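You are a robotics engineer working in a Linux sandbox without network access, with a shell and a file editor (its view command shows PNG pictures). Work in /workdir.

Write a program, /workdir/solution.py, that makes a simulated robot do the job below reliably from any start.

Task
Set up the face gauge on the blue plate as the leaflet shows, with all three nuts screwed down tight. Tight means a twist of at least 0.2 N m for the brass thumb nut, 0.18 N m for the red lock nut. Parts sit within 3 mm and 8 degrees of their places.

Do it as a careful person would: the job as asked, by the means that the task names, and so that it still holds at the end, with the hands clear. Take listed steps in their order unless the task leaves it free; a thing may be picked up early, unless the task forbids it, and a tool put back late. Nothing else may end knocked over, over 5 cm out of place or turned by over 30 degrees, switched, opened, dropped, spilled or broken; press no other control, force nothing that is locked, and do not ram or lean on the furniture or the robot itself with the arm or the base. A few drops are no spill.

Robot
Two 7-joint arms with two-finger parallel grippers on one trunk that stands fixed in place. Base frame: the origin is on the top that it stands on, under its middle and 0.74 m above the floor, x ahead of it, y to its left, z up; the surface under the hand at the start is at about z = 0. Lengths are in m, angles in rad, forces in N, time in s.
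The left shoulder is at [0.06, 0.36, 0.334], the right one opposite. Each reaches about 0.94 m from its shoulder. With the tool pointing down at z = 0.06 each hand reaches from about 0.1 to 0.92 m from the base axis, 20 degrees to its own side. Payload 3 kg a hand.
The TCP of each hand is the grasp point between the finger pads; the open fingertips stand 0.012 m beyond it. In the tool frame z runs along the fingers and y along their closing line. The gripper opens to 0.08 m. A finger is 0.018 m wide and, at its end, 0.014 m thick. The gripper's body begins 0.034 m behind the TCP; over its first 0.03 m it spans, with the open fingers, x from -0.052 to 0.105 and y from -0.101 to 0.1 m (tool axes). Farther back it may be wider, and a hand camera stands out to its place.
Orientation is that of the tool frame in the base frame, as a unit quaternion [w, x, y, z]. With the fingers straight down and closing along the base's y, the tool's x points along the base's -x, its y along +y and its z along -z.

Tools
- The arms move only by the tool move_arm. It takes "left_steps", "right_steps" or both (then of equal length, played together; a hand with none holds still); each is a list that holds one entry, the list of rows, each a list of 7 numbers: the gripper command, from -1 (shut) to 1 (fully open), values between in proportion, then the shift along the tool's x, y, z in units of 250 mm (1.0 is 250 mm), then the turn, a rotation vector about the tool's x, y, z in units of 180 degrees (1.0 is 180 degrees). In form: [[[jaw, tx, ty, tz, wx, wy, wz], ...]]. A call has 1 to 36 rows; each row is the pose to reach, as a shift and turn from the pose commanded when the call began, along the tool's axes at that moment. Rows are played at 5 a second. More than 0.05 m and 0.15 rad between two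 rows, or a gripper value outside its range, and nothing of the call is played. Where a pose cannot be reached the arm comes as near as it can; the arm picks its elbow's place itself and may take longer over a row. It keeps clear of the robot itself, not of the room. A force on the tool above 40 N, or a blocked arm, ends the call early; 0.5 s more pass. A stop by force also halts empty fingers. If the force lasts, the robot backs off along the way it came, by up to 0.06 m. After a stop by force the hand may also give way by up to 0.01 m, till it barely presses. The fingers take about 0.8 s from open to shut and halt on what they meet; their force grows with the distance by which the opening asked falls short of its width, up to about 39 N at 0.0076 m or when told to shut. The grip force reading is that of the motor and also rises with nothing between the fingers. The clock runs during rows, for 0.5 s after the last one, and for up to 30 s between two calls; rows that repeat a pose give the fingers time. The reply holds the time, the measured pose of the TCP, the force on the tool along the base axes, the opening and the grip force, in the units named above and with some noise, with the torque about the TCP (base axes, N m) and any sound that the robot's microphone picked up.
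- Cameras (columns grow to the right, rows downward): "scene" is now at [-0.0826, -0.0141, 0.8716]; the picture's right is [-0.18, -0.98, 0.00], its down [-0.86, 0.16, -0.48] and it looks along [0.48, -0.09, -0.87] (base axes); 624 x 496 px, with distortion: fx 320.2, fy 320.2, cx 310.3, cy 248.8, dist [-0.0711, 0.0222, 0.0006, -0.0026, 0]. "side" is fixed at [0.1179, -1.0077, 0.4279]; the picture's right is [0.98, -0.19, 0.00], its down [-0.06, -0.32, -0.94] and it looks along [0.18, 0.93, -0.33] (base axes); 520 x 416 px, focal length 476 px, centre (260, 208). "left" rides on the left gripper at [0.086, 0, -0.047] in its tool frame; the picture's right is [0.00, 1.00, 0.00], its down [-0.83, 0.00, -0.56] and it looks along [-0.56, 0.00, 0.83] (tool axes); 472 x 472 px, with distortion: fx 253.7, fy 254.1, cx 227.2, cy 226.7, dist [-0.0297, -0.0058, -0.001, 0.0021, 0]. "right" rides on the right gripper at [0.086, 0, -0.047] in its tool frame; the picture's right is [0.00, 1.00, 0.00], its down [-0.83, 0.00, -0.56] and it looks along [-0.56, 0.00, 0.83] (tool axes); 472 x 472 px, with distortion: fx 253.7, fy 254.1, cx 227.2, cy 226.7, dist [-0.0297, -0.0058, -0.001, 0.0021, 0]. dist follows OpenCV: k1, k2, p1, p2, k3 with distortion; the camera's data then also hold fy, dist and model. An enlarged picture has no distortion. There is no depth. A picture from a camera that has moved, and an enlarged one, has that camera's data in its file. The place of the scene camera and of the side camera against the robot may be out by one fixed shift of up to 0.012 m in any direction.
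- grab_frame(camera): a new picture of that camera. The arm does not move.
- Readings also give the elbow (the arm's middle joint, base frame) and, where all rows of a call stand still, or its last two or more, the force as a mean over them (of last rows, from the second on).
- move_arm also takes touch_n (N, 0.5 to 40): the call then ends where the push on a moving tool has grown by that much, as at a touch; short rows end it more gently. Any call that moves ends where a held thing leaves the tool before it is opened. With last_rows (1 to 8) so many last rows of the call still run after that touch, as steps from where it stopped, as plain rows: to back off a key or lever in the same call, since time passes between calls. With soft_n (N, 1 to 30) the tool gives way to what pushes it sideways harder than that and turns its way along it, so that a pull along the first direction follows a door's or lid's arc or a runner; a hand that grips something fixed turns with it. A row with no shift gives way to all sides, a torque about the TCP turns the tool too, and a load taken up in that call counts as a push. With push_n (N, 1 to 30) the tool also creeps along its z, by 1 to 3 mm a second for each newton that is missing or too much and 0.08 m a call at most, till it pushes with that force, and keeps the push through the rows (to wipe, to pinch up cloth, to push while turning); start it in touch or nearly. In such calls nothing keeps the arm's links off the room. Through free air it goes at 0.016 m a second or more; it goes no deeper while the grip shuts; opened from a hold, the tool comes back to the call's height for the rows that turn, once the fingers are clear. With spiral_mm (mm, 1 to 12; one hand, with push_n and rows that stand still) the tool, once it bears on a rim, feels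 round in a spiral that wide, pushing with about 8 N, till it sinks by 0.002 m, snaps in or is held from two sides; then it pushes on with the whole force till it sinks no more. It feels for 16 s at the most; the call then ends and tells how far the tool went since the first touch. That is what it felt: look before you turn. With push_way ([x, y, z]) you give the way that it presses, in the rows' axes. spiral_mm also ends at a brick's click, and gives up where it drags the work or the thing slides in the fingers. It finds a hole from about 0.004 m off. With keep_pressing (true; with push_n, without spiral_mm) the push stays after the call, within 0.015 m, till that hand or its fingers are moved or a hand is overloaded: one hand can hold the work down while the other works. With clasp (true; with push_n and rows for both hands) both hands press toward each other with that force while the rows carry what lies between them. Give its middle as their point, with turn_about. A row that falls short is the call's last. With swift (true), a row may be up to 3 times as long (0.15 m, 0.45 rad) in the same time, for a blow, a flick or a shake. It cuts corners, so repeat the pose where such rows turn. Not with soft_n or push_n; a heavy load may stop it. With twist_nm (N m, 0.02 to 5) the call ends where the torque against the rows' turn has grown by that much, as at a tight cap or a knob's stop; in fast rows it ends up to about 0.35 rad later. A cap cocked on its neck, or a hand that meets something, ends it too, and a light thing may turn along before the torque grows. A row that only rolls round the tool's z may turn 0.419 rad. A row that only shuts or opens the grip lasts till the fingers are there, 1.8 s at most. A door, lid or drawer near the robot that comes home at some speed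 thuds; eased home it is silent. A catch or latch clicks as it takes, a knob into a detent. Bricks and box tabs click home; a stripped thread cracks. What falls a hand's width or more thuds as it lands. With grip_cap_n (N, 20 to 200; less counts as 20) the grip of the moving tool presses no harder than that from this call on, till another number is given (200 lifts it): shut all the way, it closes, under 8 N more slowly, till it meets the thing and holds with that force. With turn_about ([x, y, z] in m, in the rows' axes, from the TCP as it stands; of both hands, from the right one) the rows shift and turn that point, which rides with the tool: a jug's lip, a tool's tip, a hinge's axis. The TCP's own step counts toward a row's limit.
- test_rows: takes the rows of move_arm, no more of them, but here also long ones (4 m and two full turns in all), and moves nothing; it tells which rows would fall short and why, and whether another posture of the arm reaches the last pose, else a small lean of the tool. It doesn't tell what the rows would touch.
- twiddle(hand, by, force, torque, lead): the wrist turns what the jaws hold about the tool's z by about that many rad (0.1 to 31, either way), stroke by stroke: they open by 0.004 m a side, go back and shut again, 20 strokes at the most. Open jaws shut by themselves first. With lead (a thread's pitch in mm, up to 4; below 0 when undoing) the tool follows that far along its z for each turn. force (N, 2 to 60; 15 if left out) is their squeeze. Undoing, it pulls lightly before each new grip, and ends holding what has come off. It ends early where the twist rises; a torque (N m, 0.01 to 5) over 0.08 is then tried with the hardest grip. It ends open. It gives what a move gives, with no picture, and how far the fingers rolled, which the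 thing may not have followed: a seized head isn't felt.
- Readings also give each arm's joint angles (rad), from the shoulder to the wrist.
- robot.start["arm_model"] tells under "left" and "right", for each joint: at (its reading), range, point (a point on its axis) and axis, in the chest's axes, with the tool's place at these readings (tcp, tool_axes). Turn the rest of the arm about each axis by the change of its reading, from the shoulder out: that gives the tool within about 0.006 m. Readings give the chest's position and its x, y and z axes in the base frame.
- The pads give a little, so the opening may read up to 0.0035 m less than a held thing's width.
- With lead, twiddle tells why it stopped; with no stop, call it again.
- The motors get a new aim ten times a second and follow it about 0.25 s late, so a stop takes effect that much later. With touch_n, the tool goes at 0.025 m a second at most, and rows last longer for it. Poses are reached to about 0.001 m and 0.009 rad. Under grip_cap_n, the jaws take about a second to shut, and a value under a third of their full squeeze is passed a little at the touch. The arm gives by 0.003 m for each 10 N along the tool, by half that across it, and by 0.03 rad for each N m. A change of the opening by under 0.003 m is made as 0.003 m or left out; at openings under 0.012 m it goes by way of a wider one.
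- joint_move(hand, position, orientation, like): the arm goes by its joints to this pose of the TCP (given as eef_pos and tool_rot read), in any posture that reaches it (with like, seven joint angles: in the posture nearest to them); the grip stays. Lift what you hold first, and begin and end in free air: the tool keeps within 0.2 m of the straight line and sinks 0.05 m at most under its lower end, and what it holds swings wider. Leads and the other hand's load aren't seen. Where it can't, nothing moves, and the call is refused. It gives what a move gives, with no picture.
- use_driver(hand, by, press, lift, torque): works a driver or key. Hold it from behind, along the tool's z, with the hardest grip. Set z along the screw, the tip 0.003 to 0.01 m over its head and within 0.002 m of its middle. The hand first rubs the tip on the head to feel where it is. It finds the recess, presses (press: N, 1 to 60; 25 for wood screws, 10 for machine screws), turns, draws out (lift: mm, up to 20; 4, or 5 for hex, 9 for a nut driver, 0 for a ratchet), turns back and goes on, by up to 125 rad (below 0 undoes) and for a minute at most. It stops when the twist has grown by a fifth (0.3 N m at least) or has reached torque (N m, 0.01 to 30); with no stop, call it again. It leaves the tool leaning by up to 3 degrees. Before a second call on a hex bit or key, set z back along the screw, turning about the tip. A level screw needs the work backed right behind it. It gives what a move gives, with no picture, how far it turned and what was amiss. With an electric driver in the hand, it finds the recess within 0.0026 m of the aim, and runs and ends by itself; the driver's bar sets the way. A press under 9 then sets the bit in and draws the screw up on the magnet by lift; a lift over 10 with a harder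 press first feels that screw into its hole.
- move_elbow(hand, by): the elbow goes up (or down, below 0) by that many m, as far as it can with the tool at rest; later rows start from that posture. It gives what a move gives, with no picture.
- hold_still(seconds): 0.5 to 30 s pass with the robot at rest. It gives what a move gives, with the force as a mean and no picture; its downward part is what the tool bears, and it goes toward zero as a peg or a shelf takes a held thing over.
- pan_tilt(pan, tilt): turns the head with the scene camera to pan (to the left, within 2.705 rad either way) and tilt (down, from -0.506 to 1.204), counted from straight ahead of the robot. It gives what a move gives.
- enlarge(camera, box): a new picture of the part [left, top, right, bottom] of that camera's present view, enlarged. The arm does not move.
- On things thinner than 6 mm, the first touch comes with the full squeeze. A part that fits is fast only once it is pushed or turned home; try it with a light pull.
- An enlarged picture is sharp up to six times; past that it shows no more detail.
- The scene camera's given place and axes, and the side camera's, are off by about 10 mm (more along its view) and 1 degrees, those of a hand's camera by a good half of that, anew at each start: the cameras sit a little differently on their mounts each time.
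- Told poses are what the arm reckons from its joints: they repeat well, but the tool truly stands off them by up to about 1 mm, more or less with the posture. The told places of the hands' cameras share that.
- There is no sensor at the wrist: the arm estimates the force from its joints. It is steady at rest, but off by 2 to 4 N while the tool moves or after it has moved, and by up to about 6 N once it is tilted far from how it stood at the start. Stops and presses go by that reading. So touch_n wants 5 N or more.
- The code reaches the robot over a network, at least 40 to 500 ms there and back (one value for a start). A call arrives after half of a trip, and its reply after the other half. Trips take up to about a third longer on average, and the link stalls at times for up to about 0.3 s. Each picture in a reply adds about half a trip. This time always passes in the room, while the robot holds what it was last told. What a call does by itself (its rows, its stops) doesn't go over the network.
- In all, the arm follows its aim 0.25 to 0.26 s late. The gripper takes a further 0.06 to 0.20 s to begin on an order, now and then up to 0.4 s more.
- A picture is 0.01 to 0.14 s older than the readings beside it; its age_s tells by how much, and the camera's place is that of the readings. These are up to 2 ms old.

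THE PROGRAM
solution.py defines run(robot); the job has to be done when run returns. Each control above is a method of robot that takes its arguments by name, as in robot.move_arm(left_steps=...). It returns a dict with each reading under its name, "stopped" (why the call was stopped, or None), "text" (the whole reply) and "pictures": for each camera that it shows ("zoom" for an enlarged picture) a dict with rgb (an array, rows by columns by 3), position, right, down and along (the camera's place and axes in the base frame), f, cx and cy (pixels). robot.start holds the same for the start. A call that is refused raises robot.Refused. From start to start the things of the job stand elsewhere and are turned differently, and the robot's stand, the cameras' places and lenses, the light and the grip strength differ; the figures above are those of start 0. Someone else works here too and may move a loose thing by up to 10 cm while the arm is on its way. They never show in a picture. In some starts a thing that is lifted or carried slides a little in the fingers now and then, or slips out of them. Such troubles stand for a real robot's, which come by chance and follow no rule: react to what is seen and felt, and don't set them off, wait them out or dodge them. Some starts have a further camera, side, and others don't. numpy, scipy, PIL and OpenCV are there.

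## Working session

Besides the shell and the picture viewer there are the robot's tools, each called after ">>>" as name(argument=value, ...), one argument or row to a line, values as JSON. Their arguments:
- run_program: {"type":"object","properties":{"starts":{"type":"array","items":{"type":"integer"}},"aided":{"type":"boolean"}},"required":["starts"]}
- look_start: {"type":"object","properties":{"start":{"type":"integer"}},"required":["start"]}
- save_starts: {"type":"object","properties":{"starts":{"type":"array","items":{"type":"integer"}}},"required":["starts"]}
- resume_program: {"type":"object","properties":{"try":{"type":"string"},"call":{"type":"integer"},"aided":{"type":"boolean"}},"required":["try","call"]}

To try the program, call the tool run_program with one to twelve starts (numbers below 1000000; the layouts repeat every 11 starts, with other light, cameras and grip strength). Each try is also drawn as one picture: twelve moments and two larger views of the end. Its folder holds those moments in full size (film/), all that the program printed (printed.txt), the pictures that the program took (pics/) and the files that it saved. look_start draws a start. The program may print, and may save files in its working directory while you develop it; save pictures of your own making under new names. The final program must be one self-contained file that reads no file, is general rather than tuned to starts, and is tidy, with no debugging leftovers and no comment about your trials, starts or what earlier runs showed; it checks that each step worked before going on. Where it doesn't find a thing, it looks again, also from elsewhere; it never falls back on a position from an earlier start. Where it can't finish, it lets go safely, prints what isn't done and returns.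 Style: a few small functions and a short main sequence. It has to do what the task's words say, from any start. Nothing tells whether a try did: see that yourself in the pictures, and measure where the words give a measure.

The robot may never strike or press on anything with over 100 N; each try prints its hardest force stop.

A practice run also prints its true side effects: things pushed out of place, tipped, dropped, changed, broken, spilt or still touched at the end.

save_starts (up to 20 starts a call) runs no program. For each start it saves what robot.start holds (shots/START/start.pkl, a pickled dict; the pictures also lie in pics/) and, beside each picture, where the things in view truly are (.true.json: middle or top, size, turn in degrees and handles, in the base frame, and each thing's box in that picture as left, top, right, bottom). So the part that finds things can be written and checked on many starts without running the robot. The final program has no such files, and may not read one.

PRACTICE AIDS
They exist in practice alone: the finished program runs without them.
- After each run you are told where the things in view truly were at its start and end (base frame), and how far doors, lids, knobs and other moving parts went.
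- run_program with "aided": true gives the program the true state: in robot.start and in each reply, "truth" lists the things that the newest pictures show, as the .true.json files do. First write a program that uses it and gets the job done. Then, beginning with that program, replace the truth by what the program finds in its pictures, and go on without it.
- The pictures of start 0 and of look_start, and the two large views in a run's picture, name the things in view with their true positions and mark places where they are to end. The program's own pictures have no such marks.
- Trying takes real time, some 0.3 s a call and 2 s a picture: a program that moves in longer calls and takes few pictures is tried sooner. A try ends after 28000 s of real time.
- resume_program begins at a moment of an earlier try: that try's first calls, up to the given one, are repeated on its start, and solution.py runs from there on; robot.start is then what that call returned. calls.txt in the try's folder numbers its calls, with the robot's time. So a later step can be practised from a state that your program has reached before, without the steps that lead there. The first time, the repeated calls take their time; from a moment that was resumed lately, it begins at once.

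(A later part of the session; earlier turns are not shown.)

```bash
cd /workdir && cat src/00_head.py src/05_debug.py src/10_shapes.py src/20_models.py src/30_vision.py
```

```text
"""Builds the face gauge on the blue plate, part by part in the order of the leaflet.

Every thing has a small solid model. The models are matched to the edges in the pictures, which gives
the poses of the things and the true mounts of the cameras. Grips and arm postures are chosen against
a point cloud of what was seen, and each step is checked by eye and by touch before the next begins.
"""
import functools
import itertools
import math

import cv2
import numpy as np
from scipy.sparse.csgraph import dijkstra
from scipy.spatial import ConvexHull, cKDTree
from scipy.spatial.transform import Rotation

MM = 0.001
DEG = math.pi / 180
X, Y, Z = np.eye(3)


class Trouble(Exception):
    """A step that did not work out."""


# ---------------------------------------------------------------- poses

def pose(position=(0, 0, 0), rotation=None):
    T = np.eye(4)
    T[:3, 3] = position
    if rotation is not None:
        T[:3, :3] = rotation
    return T


def shift(x=0.0, y=0.0, z=0.0):
    return pose((x, y, z))


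def turn(vector):
    return pose(rotation=cv2.Rodrigues(np.asarray(vector, float))[0])


def rotvec(T):
    return Rotation.from_matrix(T[:3, :3]).as_rotvec()


def inverse(T):
    return pose(-T[:3, :3].T @ T[:3, 3], T[:3, :3].T)


def apply(T, points):
    return np.asarray(points) @ T[:3, :3].T + T[:3, 3]


def unit(v):
    return v / np.maximum(np.linalg.norm(v, axis=-1, keepdims=True), 1e-12)


def nudge(T, step):
    """T shifted by step[:3] and turned about its own origin by step[3:], both in the outer axes."""
    return pose(T[:3, 3] + step[:3], turn(step[3:])[:3, :3] @ T[:3, :3])


def change(A, B):
    """The step for which nudge(A, step) is B."""
    return np.r_[B[:3, 3] - A[:3, 3], rotvec(B @ inverse(A))]


def gap(A, B):
    """Distance and angle between two poses."""
    step = change(A, B)
    return np.linalg.norm(step[:3]), np.linalg.norm(step[3:])


def angle(a, b):
    return math.acos(np.clip(unit(a) @ unit(b), -1, 1))


def swing(a, b):
    """The least turn that takes direction a to direction b."""
    axis = np.cross(a, b)
    if np.linalg.norm(axis) < 1e-9:
        axis = np.cross(a, X if abs(a[0]) < 0.9 else Y)
    return turn(unit(axis) * angle(a, b))


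def heading(T):
    return math.atan2(T[1, 0], T[0, 0])


import pickle, time, os  # DEBUG
T0, RECORD = time.time(), []  # DEBUG
def log(*a):  # DEBUG
    print(f"[{time.time() - T0:4.0f}|{time.process_time():3.0f}]", *[np.round(x, 4).tolist() if isinstance(x, (np.ndarray, float, np.floating)) else x for x in a], flush=True)  # DEBUG
def record(view):  # DEBUG
    RECORD.append(1); view.number = len(RECORD)  # DEBUG
    os.makedirs("views", exist_ok=True)  # DEBUG
    pickle.dump(dict(camera=view.camera, png=cv2.imencode(".png", view.rgb)[1], f=view.f, centre=view.centre, told=view.told, pose=view.pose, tool=getattr(view, "tool", None), width=getattr(view, "width", None)), open(f"view_{view.number:03d}.pkl", "wb"))  # DEBUG


# ---------------------------------------------------------------- solid models

def block(x, y, z):
    """Corners of a box, from its three ranges in mm."""
    return np.array(list(itertools.product(x, y, z))) * MM


def circle(radius, z, at=(0, 0), sides=32):
    a = np.arange(sides) * 2 * math.pi / sides
    return np.c_[at[0] + radius * np.cos(a), at[1] + radius * np.sin(a), np.full(sides, z)] * MM


def square(half, z, at=(0, 0)):
    return np.array([(at[0] + i * half, at[1] + j * half, z) for i, j in ((1, 1), (-1, 1), (-1, -1), (1, -1))]) * MM


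def lathe(*profile, at=(0, 0), sides=32):
    """Corners of a round solid, from (radius, z) pairs in mm."""
    return np.vstack([circle(radius, z, at, sides) for radius, z in profile])


def along(a, b, step):
    count = max(1, round(np.linalg.norm(b - a) / step))
    return a + np.outer((np.arange(count) + 0.5) / count, b - a)


class Shape:
    """A union of convex solids, with the rims of holes drawn on it as (corners, outward normal)."""

    def __init__(self, solids, rims=(), step=1.5 * MM, spacing=3 * MM):
        self.corners = np.vstack(solids)
        self.middle = (self.corners.min(0) + self.corners.max(0)) / 2
        self.radius = np.linalg.norm(self.corners - self.middle, axis=1).max()
        self.planes, edges, skin = [], [], []
        for corners in solids:
            hull = ConvexHull(corners)
            self.planes.append(np.unique(hull.equations.round(6), axis=0))
            edges += self._hull_edges(hull)
            skin += [self._face_points(corners[face], spacing / 2) for face in hull.simplices]
        for loop, normal in rims:
            edges += [(a, b, normal, normal, True) for a, b in zip(loop, np.roll(loop, 1, 0))]
        rows = [np.r_[p, unit(b - a), n1, n2, sharp] for a, b, n1, n2, sharp in edges for p in along(a, b, step)]
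        self.points, self.tangents, self.side1, self.side2, sharp = np.split(np.array(rows), [3, 6, 9, 12], axis=1)
        self.sharp = sharp[:, 0] > 0
        self.cloud = thin_out(np.vstack([self.corners, self.points[self.sharp]] + skin), spacing)

    @staticmethod
    def _hull_edges(hull):
        edges = []
        for i, j in np.ndindex(hull.neighbors.shape):
            other = hull.neighbors[i, j]
            n1, n2 = hull.equations[i, :3], hull.equations[other, :3]
            if other > i and n1 @ n2 < 0.9999:
                a, b = hull.points[np.delete(hull.simplices[i], j)]
                edges.append((a, b, n1, n2, n1 @ n2 < 0.92))
        return edges

    @staticmethod
    def _face_points(triangle, spacing):
        count = int(np.linalg.norm(triangle - np.roll(triangle, 1, 0), axis=1).max() / spacing) + 1
        i, j = np.triu_indices(count + 1)
        return np.c_[i, j - i, count - j] / count @ triangle

    def blocks(self, points, eye):
        """Which of the points this shape hides from the eye (all in the shape's frame)."""
        hidden = np.zeros(len(points), bool)
        rays = unit(eye - points)
        for planes in self.planes:
            rate = rays @ planes[:, :3].T + 1e-12
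            reach = -(points @ planes[:, :3].T + planes[:, 3] + 0.15 * MM) / rate
            enter = np.where(rate < 0, reach, 0).max(1, initial=0)
            hidden |= enter < np.where(rate > 0, reach, np.inf).min(1)
        return hidden

    def outline(self, eye):
        """Indices of the edge points that show from the eye."""
        rays = eye - self.points
        faces1, faces2 = (rays * self.side1).sum(1) > 0, (rays * self.side2).sum(1) > 0
        index = np.flatnonzero((faces1 != faces2) | (faces1 & self.sharp))
        return index[~self.blocks(self.points[index], eye)]


def thin_out(points, spacing):
    """The first of the points in each cell of a grid."""
    cells = np.floor(points / spacing + 0.5).astype(np.int64) + 2 ** 19
    return points[np.unique(cells @ [2 ** 40, 2 ** 20, 1], return_index=True)[1]]


# The plate's frame is on its top face at the centre hole, x toward the square socket.
BUTTON_HOLES = [(19.5 * math.cos(a), 19.5 * math.sin(a)) for a in (0, 120 * DEG, -120 * DEG)]
STUDS, PINS, SOCKET = [(0, 50), (0, -50)], [(0, 70), (0, -70)], (77, 0)
PLATE_TOP = 22 * MM
PLATE = Shape([block((-44.85, 99.75), (-94.7, 94.7), (-21.8, 0))]
              + [lathe((4, 0), (4, 49.9), (2.7, 51.4), at=at, sides=16) for at in STUDS]
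              + [lathe((2.95, 0), (2.95, 38.8), (1.9, 40), at=at, sides=16) for at in PINS]
              + [circle(4.5, 0, at, 6).tolist() + circle(4.5, 3, at, 6).tolist()
                 for at in ()],
              [(circle(6.06, 0), Z), (square(6.12, 0, SOCKET), Z)] + [(circle(4.07, 0, at), Z) for at in BUTTON_HOLES],
              spacing=4 * MM)

# The robot's mast and the foot of an arm, in the base frame and in the arm's own.
MAST = Shape([lathe((48, 0), (48, 65)), block((-75, 65), (-28, 28), (60, 135)),
              np.vstack([circle(22, 130), circle(22, 900, (-60, 0))])], step=0.02, spacing=0.01)
FOOT = Shape([np.vstack([circle(72, 0), circle(62, 140), block((-155, -60), (-95, 95), (0, 15)),
                         block((-125, -60), (-60, 60), (15, 125))])], step=0.02, spacing=0.01)


def hand_boxes(opening):
    """The boxes (low and high corner, tool frame) that make up a hand; the first two are the pads."""
    half = opening / MM / 2
    fingers = [((-9, half, -7), (9, half + 14.5, 12)), ((-10, half + 7, -20), (10, half + 24, -7)),
               ((-10.5, half + 10, -34), (10.5, half + 27, -20))]
    pairs = [box for low, high in fingers
             for box in ((low, high), ((low[0], -high[1], low[2]), (high[0], -low[1], high[2])))]
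    body = [((-21, -101, -55), (21, 101, -34)), ((-30, -103, -105), (30, 103, -55)),
            ((-48, -48, -150), (48, 48, -100)), ((-32, -100, -140), (32, 100, -100)),
            ((-52, -30, -80), (-25, 30, -40)), ((74, -13, -75), (106, 13, -38)), ((25, -6, -100), (80, 6, -58))]
    return np.array(pairs + body) * MM


# ---------------------------------------------------------------- pictures and edge matching

class View:
    """One undistorted picture with the pose of its camera."""

    def __init__(self, camera, picture, mount):
        self.camera, self.rgb = camera, np.asarray(picture["rgb"])
        self.f, self.centre = picture["f"], np.array([picture["cx"], picture["cy"]])
        axes = Rotation.from_matrix(np.c_[picture["right"], picture["down"], picture["along"]]).as_matrix()
        self.told = pose(picture["position"], axes)
        self.pose = self.told @ mount
        self.size = np.array(self.rgb.shape[1::-1])
        self.covers = []
        self._slopes = None

    @property
    def slopes(self):
        """Gradients of the three colours over their local level: across the columns, then down the rows."""
        if self._slopes is None:
            sharp, level = (cv2.GaussianBlur(self.rgb.astype(np.float32), (0, 0), blur) for blur in (0.9, 6))
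            self._slopes = [cv2.Sobel(sharp, -1, *order, scale=1 / 8) / (level + 25) for order in ((1, 0), (0, 1))]
        return self._slopes

    def project(self, points):
        local = apply(inverse(self.pose), points)
        return self.centre + self.f * local[..., :2] / np.maximum(local[..., 2:], 1e-3)

    def rays(self, pixels):
        flat = (np.asarray(pixels, float) - self.centre) / self.f
        return unit(np.concatenate([flat, np.ones_like(flat[..., :1])], -1) @ self.pose[:3, :3].T)

    def on_level(self, pixels, z):
        rays = self.rays(pixels)
        return self.pose[:3, 3] + rays * (z - self.pose[2, 3]) / rays[..., 2:]

    def scale(self, point):
        """Pixels per metre at a point."""
        return self.f / max(1e-3, (point - self.pose[:3, 3]) @ self.pose[:3, 2])

    def inside(self, pixels, border=2):
        return ((pixels > border) & (pixels < self.size - 1 - border)).all(-1)

    def unhidden(self, points, covers=()):
        """Which points none of the (shape, pose) pairs hides."""
        eye, clear = self.pose[:3, 3], np.ones(len(points), bool)
        rays = unit(points - eye)
        for shape, T in [*self.covers, *covers]:
            near = np.flatnonzero(np.linalg.norm(np.cross(apply(T, shape.middle) - eye, rays), axis=1) < shape.radius)
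            if len(near):
                back = inverse(T)
                clear[near] &= ~shape.blocks(apply(back, points[near]), apply(back, eye))
        return clear

    def edges(self, shape, T, covers=()):
        """The model's edges that show: points in space, pixels and unit normals in the picture."""
        index = shape.outline(apply(inverse(T), self.pose[:3, 3]))
        points = apply(T, shape.points[index])
        pixels = self.project(points)
        run = self.project(points + 0.1 * MM * shape.tangents[index] @ T[:3, :3].T) - pixels
        keep = self.inside(pixels) & (np.linalg.norm(run, axis=1) > 0.02 * MM * self.scale(T[:3, 3]))
        keep[keep] = self.unhidden(points[keep], covers)
        return points[keep], pixels[keep], unit(run[keep] @ [[0, 1], [-1, 0]])

    def contrast(self, pixels, normals):
        """Strength of an edge with these normals at these pixels (rows: normals, columns: samples)."""
        u, v = np.moveaxis(pixels.astype(np.float32), -1, 0)
        gx, gy = (cv2.remap(slope, u, v, cv2.INTER_LINEAR) for slope in self.slopes)
        nx, ny = normals[:, None, None, 0], normals[:, None, None, 1]
        across, aside = np.linalg.norm(gx * nx + gy * ny, axis=-1), np.linalg.norm(gy * nx - gx * ny, axis=-1)
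        return np.maximum(across - aside, 0)

    def match(self, shape, T, reach, covers=()):
        """For each model edge point, the picture's edge within reach pixels of it.

        Gives the points, the picture normals, the offsets along them and the weights."""
        points, pixels, normals = self.edges(shape, T, covers)
        if len(points) < 4:
            return points[:0], normals[:0], np.zeros(0), np.zeros(0)
        steps = np.arange(-math.ceil(reach) - 1, math.ceil(reach) + 1.01, 0.5 if reach < 4 else 1.0)
        power = self.contrast(pixels[:, None] + steps[:, None] * normals[:, None], normals)
        before, here, after = power[:, :-2], power[:, 1:-1], power[:, 2:]
        merit = saturate(here) * ((here >= before) & (here > after)) * np.exp(-(steps[1:-1] / reach) ** 2)
        row, best = np.arange(len(points)), merit.argmax(1)
        bend = (before - 2 * here + after)[row, best]
        offset = steps[1 + best] + (steps[1] - steps[0]) * np.clip((after - before)[row, best] / (-2 * bend + 1e-9), -0.5, 0.5)
        return points, normals, offset, saturate(here[row, best]) * (merit[row, best] > 0)

    def sensitivity(self, points, normals, origin):
        """Pixels moved along the normals for a nudge of the points about origin."""
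        local = apply(inverse(self.pose), points)
        depth = local[:, 2:]
        push = np.c_[normals, -(normals * local[:, :2]).sum(1, keepdims=True) / depth] * self.f / depth
        push = push @ self.pose[:3, :3].T
        return np.c_[push, np.cross(points - origin, push)]


def saturate(power):
    return power ** 2 / (power ** 2 + 0.025 ** 2)


FREE = np.array([0.02, 0.02, 0.02, 0.3, 0.3, 0.3])


def fit(views, shape, T, slack=FREE, reaches=(10, 7, 5, 4, 3, 2, 2), covers=()):
    """The pose near T at which the model's edges lie on those of the pictures.

    slack tells how far each of the six parts of a nudge may be expected to go."""
    start = T
    for reach in reaches:
        stiffness = np.diag(1 / np.square(slack))
        normal, pull = stiffness.copy(), stiffness @ change(T, start)
        for view in views:
            points, normals, offsets, weights = view.match(shape, T, reach, covers)
            rows = view.sensitivity(points, normals, T[:3, 3])
            weights = weights / (1 + (offsets / (0.5 * reach)) ** 2) / (2 * reach)
            normal += rows.T @ (rows * weights[:, None])
            pull += rows.T @ (offsets * weights)
        T = nudge(T, np.linalg.solve(normal, pull))
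    return T


def support(views, shape, T, covers=(), reach=2.0):
    """The share of the model's edges that the pictures bear out."""
    found = [weights * np.exp(-(offsets / reach) ** 2)
             for _, _, offsets, weights in (view.match(shape, T, reach, covers) for view in views)]
    found = np.concatenate(found)
    return found.sum() / (len(found) + 5)
```

```bash
cd /workdir && cat src/40_arms.py src/50_world.py dev/tools.py
```

```text
# ---------------------------------------------------------------- kinematics

# The right arm in modified Denavit-Hartenberg form (a, d, sign of the twist); the left is its mirror image.
LINKS = ((0, 0.333, 0), (0, 0, -1), (0, 0.316, 1), (0.0825, 0, 1), (-0.0825, 0.384, -1), (0, 0, 1), (0.088, 0, 1))
JOINT_SIGN = np.array([1, 1, 1, -1, 1, -1, 1])
JOINT_ZERO = np.array([0, 0, 0, 0, 0, math.pi, math.pi / 4])
FLANGE_TO_TOOL = shift(z=0.207) @ turn(135 * DEG * Z)
# Balls that cover the links: link, centre in its frame, radius.
BALLS = np.array([
    (0, 0, 0, -.19, .06), (0, 0, 0, -.13, .06), (0, 0, -.03, -.07, .06), (0, 0, -.06, 0, .06),
    (1, 0, 0, .06, .06), (1, 0, 0, 0, .06), (1, 0, -.07, .03, .06), (1, 0, -.13, 0, .06), (1, 0, -.19, 0, .06),
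    (2, 0, 0, -.06, .06), (2, .04, .02, -.03, .06), (2, .0825, .055, 0, .058),
    (3, 0, 0, .055, .058), (3, 0, 0, 0, .058), (3, -.04, .04, .02, .058), (3, -.0825, .1, 0, .058),
    (4, 0, 0, -.22, .058), (4, 0, .05, -.18, .045), (4, 0, .08, -.13, .035), (4, 0, .085, -.07, .035),
    (4, 0, .075, 0, .055), (5, 0, 0, 0, .052), (5, .045, 0, 0, .05), (5, .088, .035, 0, .047),
    (5, .088, -.01, 0, .05), (6, 0, 0, .07, .048)])
BALL_LINK, BALL_RADIUS = BALLS[:, 0].astype(int), BALLS[:, 4]
# Balls that cover a hand, for keeping the two arms apart: centre in the tool frame, radius.
HAND_BALLS = np.array([(0, y, z, r) for y in (-.07, -.025, .025, .07) for z, r in ((-.06, .036), (-.105, .042))]
                      + [(.09, 0, -.056, .022), (.055, 0, -.08, .02), (-.04, 0, -.06, .028), (0, 0, -.008, .022)])


def link_frames(joints):
    """Frames of the seven links and the tool, on the foot of a right arm, for rows of joint readings."""
    angles = np.atleast_2d(joints) * JOINT_SIGN + JOINT_ZERO
    frames, T = [], np.eye(4)
    for theta, (a, d, twist) in zip(angles.T, LINKS):
        spin = np.tile(np.eye(4), (len(theta), 1, 1))
        spin[:, :3, :3] = spins(theta)
        T = T @ (shift(x=a) @ turn(twist * math.pi / 2 * X) @ shift(z=d)) @ spin
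        frames.append(T)
    return np.stack(frames + [T @ FLANGE_TO_TOOL], 1)


def spins(angles):
    c, s, zero = np.cos(angles), np.sin(angles), np.zeros_like(angles)
    return np.stack([c, -s, zero, s, c, zero, zero, zero, zero + 1], -1).reshape(-1, 3, 3)


def solve_joints(T):
    """Joint readings (rows) that put the tool of a right arm at T, over the range of the last joint."""
    quarter = turn(math.pi / 2 * X)[:3, :3]
    flange, q7 = T @ inverse(FLANGE_TO_TOOL), np.linspace(-2.8, 2.8, 113)
    R6 = flange[:3, :3] @ spins(-q7) @ quarter.T
    v = np.einsum("nji,nj->ni", R6, 0.333 * Z - flange[:3, 3] + 0.088 * R6[:, :, 0])
    upper, fore = math.hypot(0.316, 0.0825), math.hypot(0.384, 0.0825)
    with np.errstate(invalid="ignore"):
        q4 = np.arccos((upper ** 2 + fore ** 2 - (v * v).sum(1)) / (2 * upper * fore))
        q4 += math.atan2(0.316, 0.0825) + math.atan2(0.384, 0.0825) - 2 * math.pi
        side = np.sign(0.0825 - 0.0825 * np.cos(q4) - 0.316 * np.sin(q4))
        span = np.arccos((0.0825 * np.sin(q4) - 0.316 * np.cos(q4) - 0.384) / np.hypot(v[:, 0], v[:, 1]))
    rows = []
    for bend in (1, -1):
        q6 = (np.arctan2(v[:, 0], v[:, 1]) + bend * span) % (2 * math.pi)
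        q5 = np.arctan2(side * v[:, 2], side * (v[:, 0] * np.cos(q6) - v[:, 1] * np.sin(q6)))
        R3 = R6 @ spins(-q6) @ quarter.T @ spins(-q5) @ quarter @ spins(-q4) @ quarter.T
        for lean in (1, -1):
            rows.append(np.c_[np.arctan2(lean * R3[:, 1, 2], lean * R3[:, 0, 2]), lean * np.arccos(R3[:, 2, 2].clip(-1, 1)),
                              np.arctan2(lean * R3[:, 2, 1], -lean * R3[:, 2, 0]), q4, q5, q6, q7])
    rows = np.vstack(rows)
    return (rows[np.isfinite(rows).all(1)] - JOINT_ZERO) * JOINT_SIGN


def box_distance(points, boxes):
    """The least distance from any of the points to each box; zero or less inside."""
    if not len(points):
        return np.ones(len(boxes))
    points, boxes = points.astype(np.float32).T[:, None], boxes.astype(np.float32).T[..., None]
    beyond = np.maximum(boxes[:, 0] - points, points - boxes[:, 1])
    outside = np.square(np.maximum(beyond, 0)).sum(0)
    return (np.sqrt(outside) + np.minimum(beyond.max(0), 0)).min(1)


def box_corners(boxes):
    return np.array([list(itertools.product(*box.T)) for box in boxes])


# ---------------------------------------------------------------- the arms

DOWN = turn(math.pi * Y)
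LENS_AXIS = unit(np.array([-0.562, 0, 0.827]))
LENS = pose((0.0857, 0, -0.0473), np.c_[Y, np.cross(LENS_AXIS, Y), LENS_AXIS])
WIDE_OPEN, SHUT = 0.08, 0.0


class Arm:
    """One arm with its hand and camera: what it can reach, and its plain moves."""

    def __init__(self, robot, name):
        self.robot, self.name = robot, name
        model = robot.start["arm_model"][name]
        self.side = 1 if name == "left" else -1
        self.mirror = np.diag([1, -self.side, 1, 1])
        self.foot = shift(*np.add(robot.start["chest position"], model["point"][0]) - 0.333 * Z)
        self.limits = np.array(model["range"])
        self.mount, self.load, self.jaws = np.eye(4), None, WIDE_OPEN
        self.read(robot.start)

    def read(self, reply):
        w, *xyz = reply[f"{self.name}_tool_rot"]
        self.tool = pose(reply[f"{self.name}_eef_pos"], Rotation.from_quat([*xyz, w]).as_matrix())
        self.joints = np.array(reply[f"{self.name}_joint angles"])
        self.width = reply[f"{self.name}_width"]
        self.force = np.array(reply[f"{self.name}_contact_force"])
        self.torque = np.array(reply[f"{self.name}_wrist_torque"])
        self.reply = reply
        return reply

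    def frames(self, joints):
        return self.foot @ self.mirror @ link_frames(joints) @ self.mirror

    def balls(self, joints):
        """Centres of the balls that cover the links and the hand, for rows of joint readings."""
        frames = self.frames(joints)
        local = np.c_[np.vstack([BALLS[:, 1:4] @ self.mirror[:3, :3], HAND_BALLS[:, :3]]), np.ones(len(ALL_RADII))]
        return np.einsum("nbij,bj->nbi", frames[:, ALL_LINKS, :3], local)

    def slack(self, joints):
        """How far each joint is from the ends of its range."""
        return np.minimum(joints - self.limits[:, 0], self.limits[:, 1] - joints)

    def postures(self, T):
        joints = solve_joints(self.mirror @ inverse(self.foot) @ T @ self.mirror)
        return joints[self.slack(joints).min(1) > 0.02]

    def strain(self, joints):
        """How awkward postures are: near the ends of the joints, or with the elbow and forearm rolled."""
        cramped = np.square(np.maximum(0.35 - self.slack(joints), 0)).sum(-1)
        return 20 * cramped + np.square(joints) @ [0.05, 0, 0.3, 0, 0.3, 0, 0]

    def follow(self, joints, T):
        """The posture at T that the arm comes to from a posture close by, or None."""
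        options = self.postures(T)
        steps = np.linalg.norm(options - joints, axis=1)
        return options[steps.argmin()] if len(options) and steps.min() < 0.9 else None

    def rows(self, targets, jaws=None, pace=0.03, hold=1):
        """Rows of move_arm that take the tool through the targets in straight lines."""
        grip = float(np.clip((self.jaws if jaws is None else jaws) / 0.04 - 1, -1, 1))
        rows, last = [], np.zeros(6)
        for T in targets:
            goal = change(np.eye(4), inverse(self.tool) @ T)
            count = max(1, math.ceil(max(np.linalg.norm((goal - last)[:3]) / pace, np.linalg.norm((goal - last)[3:]) / 0.12)))
            rows += [last + (goal - last) * (i + 1) / count for i in range(count)]
            last = goal
        return [[grip, *(row[:3] / 0.25).tolist(), *(row[3:] / math.pi).tolist()] for row in rows + [last] * hold]

    def play(self, rows, **options):
        return self.read(self.robot.move_arm(**{f"{self.name}_steps": [rows]}, **options))

    def move(self, *targets, pace=0.03, hold=1, **options):
        """Moves in straight lines; tells whether the arm got through unstopped."""
        return not self.play(self.rows(targets, pace=pace, hold=hold), **options)["stopped"]

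    def can_move(self, *targets):
        return "every row" in self.robot.test_rows(**{f"{self.name}_steps": [self.rows(targets, hold=0)]})["text"]

    def settle_at(self, T, tolerance=0.25 * MM):
        for _ in range(3):
            distance, turned = gap(self.tool, T)
            if distance < tolerance and turned < 0.004:
                return
            self.move(T, hold=2)

    def set_jaws(self, opening, **options):
        self.jaws = opening
        self.play(self.rows([self.tool]), **options)

    def jump(self, joints):
        """Goes by the joints to a posture; tells whether the robot took the order and got there."""
        T = self.frames(joints)[0, -1]
        *xyz, w = Rotation.from_matrix(T[:3, :3]).as_quat().tolist()
        try:
            self.read(self.robot.joint_move(hand=self.name, position=T[:3, 3].tolist(), orientation=[w, *xyz],
                                            like=joints.tolist()))
        except self.robot.Refused as refusal:
            log(self.name, "refused", refusal)  # DEBUG
            return False
        return gap(self.tool, T)[0] < 0.01

    def look(self, points, border=0.01):
        """An enlarged picture of these points by the hand's camera."""
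        self.read(self.robot.hold_still(seconds=0.5))
        lens = {**self.robot.start["pictures"][self.name], **camera_data(self.tool @ LENS)}
        box = frame_box(View(self.name, lens, self.mount), points, border)
        picture = self.robot.enlarge(camera=self.name, box=box)["pictures"]["zoom"]
        # The camera's axes are told with more digits than the tool's, so the tool's turn is taken from them.
        self.tool[:3, :3] = View(self.name, picture, self.mount).told[:3, :3] @ LENS[:3, :3].T
        view = View(self.name, {**picture, **camera_data(self.tool @ LENS)}, self.mount)
        view.tool, view.covers = self.tool.copy(), [(fingers(round(self.width, 4)), self.tool.copy())]
        record(view)  # DEBUG
        return view


ALL_LINKS = np.r_[BALL_LINK, np.full(len(HAND_BALLS), 7)]
ALL_RADII = np.r_[BALL_RADIUS, HAND_BALLS[:, 3]]


@functools.lru_cache(maxsize=64)
def fingers(opening):
    """The two fingers as a shape that hides things from the hand's camera."""
    grown = hand_boxes(opening)[:6] + np.array([[-0.5, 0, -0.5], [0.5, 0, 0.5]]) * MM
    return Shape(list(box_corners(grown)), step=0.02, spacing=0.02)


def camera_data(T):
    return dict(position=T[:3, 3], right=T[:3, 0], down=T[:3, 1], along=T[:3, 2])


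def frame_box(view, points, border):
    """The box of a whole picture that shows these points with a border round them."""
    points = np.reshape(points, (-1, 3))
    pixels = view.project(points)
    low, high = pixels.min(0), pixels.max(0)
    share = np.clip(((high - low + 2 * border * view.scale(points.mean(0))) / view.size).max(), 1 / 6, 1)
    corner = np.clip((low + high - share * view.size) / 2, 0, (1 - share) * view.size)
    return [int(edge) for edge in np.r_[corner, corner + share * view.size]]


# ---------------------------------------------------------------- keeping clear

class Obstacles:
    """The table, a cloud of points on everything that stands on it, and the other arm."""

    def __init__(self, things, other=None):
        self.points = np.vstack([apply(T, shape.cloud) for shape, T in things])
        self.tree = cKDTree(self.points)
        self.other = None if other is None else other.balls(other.joints)[0]

    def hand_gaps(self, T, boxes):
        """How near each box of a hand at T comes to the table or to a point."""
        near = self.points[self.tree.query_ball_point(apply(T, (0.01, 0, -0.06)), 0.165, return_sorted=False)]
        lowest = T[2, 3] + np.minimum(boxes[:, 0] * T[2, :3], boxes[:, 1] * T[2, :3]).sum(1)
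        near = apply(inverse(T), near)
        near = near[near[:, 2] < boxes[:, 1, 2].max() + 0.03]
        return np.minimum(box_distance(near, boxes), np.where(np.arange(len(boxes)) < 2, lowest + 1.5 * MM, lowest))

    def arm_gaps(self, arm, joints, hands=True):
        """How near the arm comes to anything, the other arm and itself too, for rows of postures."""
        balls = arm.balls(joints)
        outer = (ALL_LINKS >= 2) & (ALL_LINKS < 7)
        reach = np.minimum(self.tree.query(balls[:, outer], distance_upper_bound=0.15)[0], balls[:, outer, 2])
        gaps = [(reach - ALL_RADII[outer]).min(1),
                ball_gaps(balls[:, ALL_LINKS >= 5], ALL_RADII[ALL_LINKS >= 5], balls[:, ALL_LINKS < 2], ALL_RADII[ALL_LINKS < 2])]
        if self.other is not None:
            mine = np.ones(len(ALL_LINKS), bool) if hands else ALL_LINKS < 7
            gaps.append(ball_gaps(balls[:, mine], ALL_RADII[mine], self.other[None], ALL_RADII))
            gaps.append(ball_gaps(balls, ALL_RADII, self.other[None, ALL_LINKS < 7], ALL_RADII[ALL_LINKS < 7]))
        return np.min(gaps, 0)

    def path_clear(self, arm, start, end, margin=0.03):
        """Whether arm, hand and load keep clear on the straight way between two postures."""
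        count = int(np.abs(end - start).max() / 0.06) + 3
        shares = np.linspace(0, 1, count)
        joints = start + np.outer(shares, end - start)
        tools = arm.frames(joints)[:, -1]
        line = tools[0, :3, 3] + np.outer(shares, tools[-1, :3, 3] - tools[0, :3, 3])
        if np.linalg.norm(tools[:, :3, 3] - line, axis=1).max() > 0.19 or tools[:, 2, 3].min() < line[:, 2].min() - 0.04:
            return False
        # Close to its two ends the way may be as narrow as the ends themselves.
        needed = np.minimum(margin, 0.002 + 0.08 * np.abs(end - start).max() * np.minimum(shares, 1 - shares))
        if (self.arm_gaps(arm, joints) < np.minimum(needed, 0.015)).any():
            return False
        boxes = hand_boxes(max(arm.width, arm.jaws))
        if arm.load:
            corners = apply(arm.load.in_hand, arm.load.shape.corners)
            boxes = np.vstack([boxes, [[corners.min(0), corners.max(0)]]])
        order = np.argsort(np.abs(shares - 0.5))[:-2]
        return all(self.hand_gaps(tools[i], boxes).min() > needed[i] for i in order)

    def posture(self, arm, *poses, hands=True, near=None):
        """Cost and first posture of the easiest clear way through tool poses that follow each other closely."""
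        options = arm.postures(poses[-1])
        if not len(options):
            return None
        gaps = self.arm_gaps(arm, options, hands)
        costs = arm.strain(options) + 400 * np.square(np.maximum(0.06 - gaps, 0))
        if near is not None:
            costs += 0.1 * np.square(options - near).sum(1)
        for i in [i for i in np.argsort(costs) if gaps[i] > 0.005][:24:4]:
            joints = options[i]
            for T in poses[-2::-1]:
                joints = arm.follow(joints, T)
                if joints is None or self.arm_gaps(arm, joints, hands)[0] < 0.005:
                    break
            else:
                return costs[i], joints
        return None


def ball_gaps(centres, radii, others, other_radii):
    return (np.linalg.norm(centres[:, :, None] - others[:, None], axis=-1) - radii[:, None] - other_radii).min((1, 2))


def waypoints(arm, obstacles, goal):
    """Postures that may help on the way to a goal: above its two ends, and out in the open."""
    points = []
    for joints, lift in itertools.product((arm.joints, goal), (0.05, 0.12, 0.22)):
        T = arm.frames(joints)[0, -1]
        found = obstacles.posture(arm, shift(z=lift) @ T, near=joints)
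        points += [found[1]] if found else []
    for share, lift in itertools.product((0.35, 0.65), (0.08, 0.2)):
        joints = arm.joints + share * (goal - arm.joints)
        found = obstacles.posture(arm, shift(z=lift) @ arm.frames(joints)[0, -1], near=joints)
        points += [found[1]] if found else []
    for x, y, yaw in itertools.product((0.3, 0.42), (0.1, 0.4), (0, 100 * DEG)):
        found = obstacles.posture(arm, shift(x, arm.side * y, 0.36) @ turn(-arm.side * yaw * Z) @ DOWN)
        points += [found[1]] if found else []
    return points


def route(arm, obstacles, goal, barred=()):
    """The shortest clear chain of postures from where the arm is to the goal, or None."""
    if not barred and obstacles.path_clear(arm, arm.joints, goal):
        return [goal]
    nodes = [arm.joints, *waypoints(arm, obstacles, goal), goal]
    lengths = np.linalg.norm(np.array(nodes)[:, None] - nodes, axis=-1) + 0.5
    lengths[0, [any(np.allclose(node, posture) for posture in barred) for node in nodes]] = np.inf
    passed = set()
    while True:
        total, before = dijkstra(lengths, indices=0, return_predecessors=True)
        if not np.isfinite(total[-1]):
            return None
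        chain = [len(nodes) - 1]
        while chain[0]:
            chain.insert(0, before[chain[0]])
        for leg in zip(chain, chain[1:]):
            if leg not in passed and not obstacles.path_clear(arm, nodes[leg[0]], nodes[leg[1]]):
                lengths[leg] = lengths[leg[::-1]] = np.inf
                break
            passed.add(leg)
        else:
            return [nodes[i] for i in chain[1:]]


def travel(arm, obstacles, goal):
    """Takes the arm through free air to a posture; tells whether it got there."""
    barred = []
    for _ in range(4):
        chain = route(arm, obstacles, goal, barred)
        if chain is None:
            log(arm.name, "no route")  # DEBUG
            return False
        for joints in chain:
            if not arm.jump(joints):
                barred.append(joints)
                break
            barred = []
        else:
            return True
    return False
import pickle, glob, json, sys, time
def load_src(*names):
    code=''.join(open(f).read() for f in sorted(glob.glob('/workdir/src/*.py')) if not names or any(n in f for n in names))
    exec(compile(code,'src','exec'),globals())
def overlay(view,items,zoom=2,covers=()):
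    im=cv2.resize(view.rgb,None,fx=zoom,fy=zoom,interpolation=cv2.INTER_CUBIC)
    for k,(shape,T) in enumerate(items):
        _,px,_=view.edges(shape,T,covers)
        for u,v in (px+0.5)*zoom-0.5: cv2.circle(im,(int(round(u)),int(round(v))),1 if zoom>=2 else 0,[(255,0,0),(0,255,0),(255,0,255),(255,255,0),(0,255,255)][k%5],-1)
    return im
def sheet(ims,path,cols=3):
    h=max(i.shape[0] for i in ims); w=max(i.shape[1] for i in ims)
    ims=[cv2.copyMakeBorder(i,0,h-i.shape[0],0,w-i.shape[1],0) for i in ims]
    while len(ims)%cols: ims.append(np.zeros_like(ims[0]))
    cv2.imwrite(path,np.vstack([np.hstack(ims[i:i+cols]) for i in range(0,len(ims),cols)])[:,:,::-1])
def measure(make,p0,views,Ts,free,reaches=(4,3,2,2,1.5),shared=False,slack=None,eps=0.05,covers=()):
    """Fit model parameters (dict) together with one pose per view (or one shared pose)."""
    p=dict(p0); Ts=list(Ts); nT=1 if shared else len(views)
    for reach in reaches:
        sh=make(p); ds=[]
        for k in free:
            q=dict(p); q[k]+=eps; ds.append(make(q))
        n=len(free)+6*nT; H=np.zeros((n,n)); g=np.zeros(n); res=[]
        H[range(len(free)),range(len(free))]+=1.0
        for j in range(nT): H[len(free)+6*j+np.arange(6),len(free)+6*j+np.arange(6)]+=1/np.square(FREE if slack is None else slack)
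        for i,v in enumerate(views):
            j=0 if shared else i; T=Ts[j]
            P,N,o,w=v.match(sh,T,reach,covers)
            if not len(P): continue
            J=v.sensitivity(P,N,T[:3,3]); A=np.zeros((len(P),n)); A[:,len(free)+6*j:len(free)+6*j+6]=J
            L=apply(inverse(T),P); idx=cKDTree(sh.points).query(L)[1]; tg=sh.tangents[idx]
            for k,d in enumerate(ds):
                ii=cKDTree(np.c_[d.points,0.01*np.abs(d.tangents)]).query(np.c_[L,0.01*np.abs(tg)])[1]
                dv=d.points[ii]-L; t2=d.tangents[ii]; dv-=t2*(dv*t2).sum(1,keepdims=True)
                A[:,k]=np.clip((J[:,:3]*(dv@T[:3,:3].T)).sum(1)/eps,-20,20)
            w=w/(1+(o/(0.5*reach))**2); H+=A.T@(A*w[:,None]); g+=A.T@(o*w); res.append(np.sqrt((w*o*o).sum()/w.sum()))
        x=np.linalg.solve(H,g)
        for k,name in enumerate(free): p[name]=float(p[name]+x[k])
        for j in range(nT): Ts[j]=nudge(Ts[j],x[len(free)+6*j:len(free)+6*j+6])
    print({k:round(p[k],2) for k in free},'rms',np.round(res,2))
    return p,Ts
```

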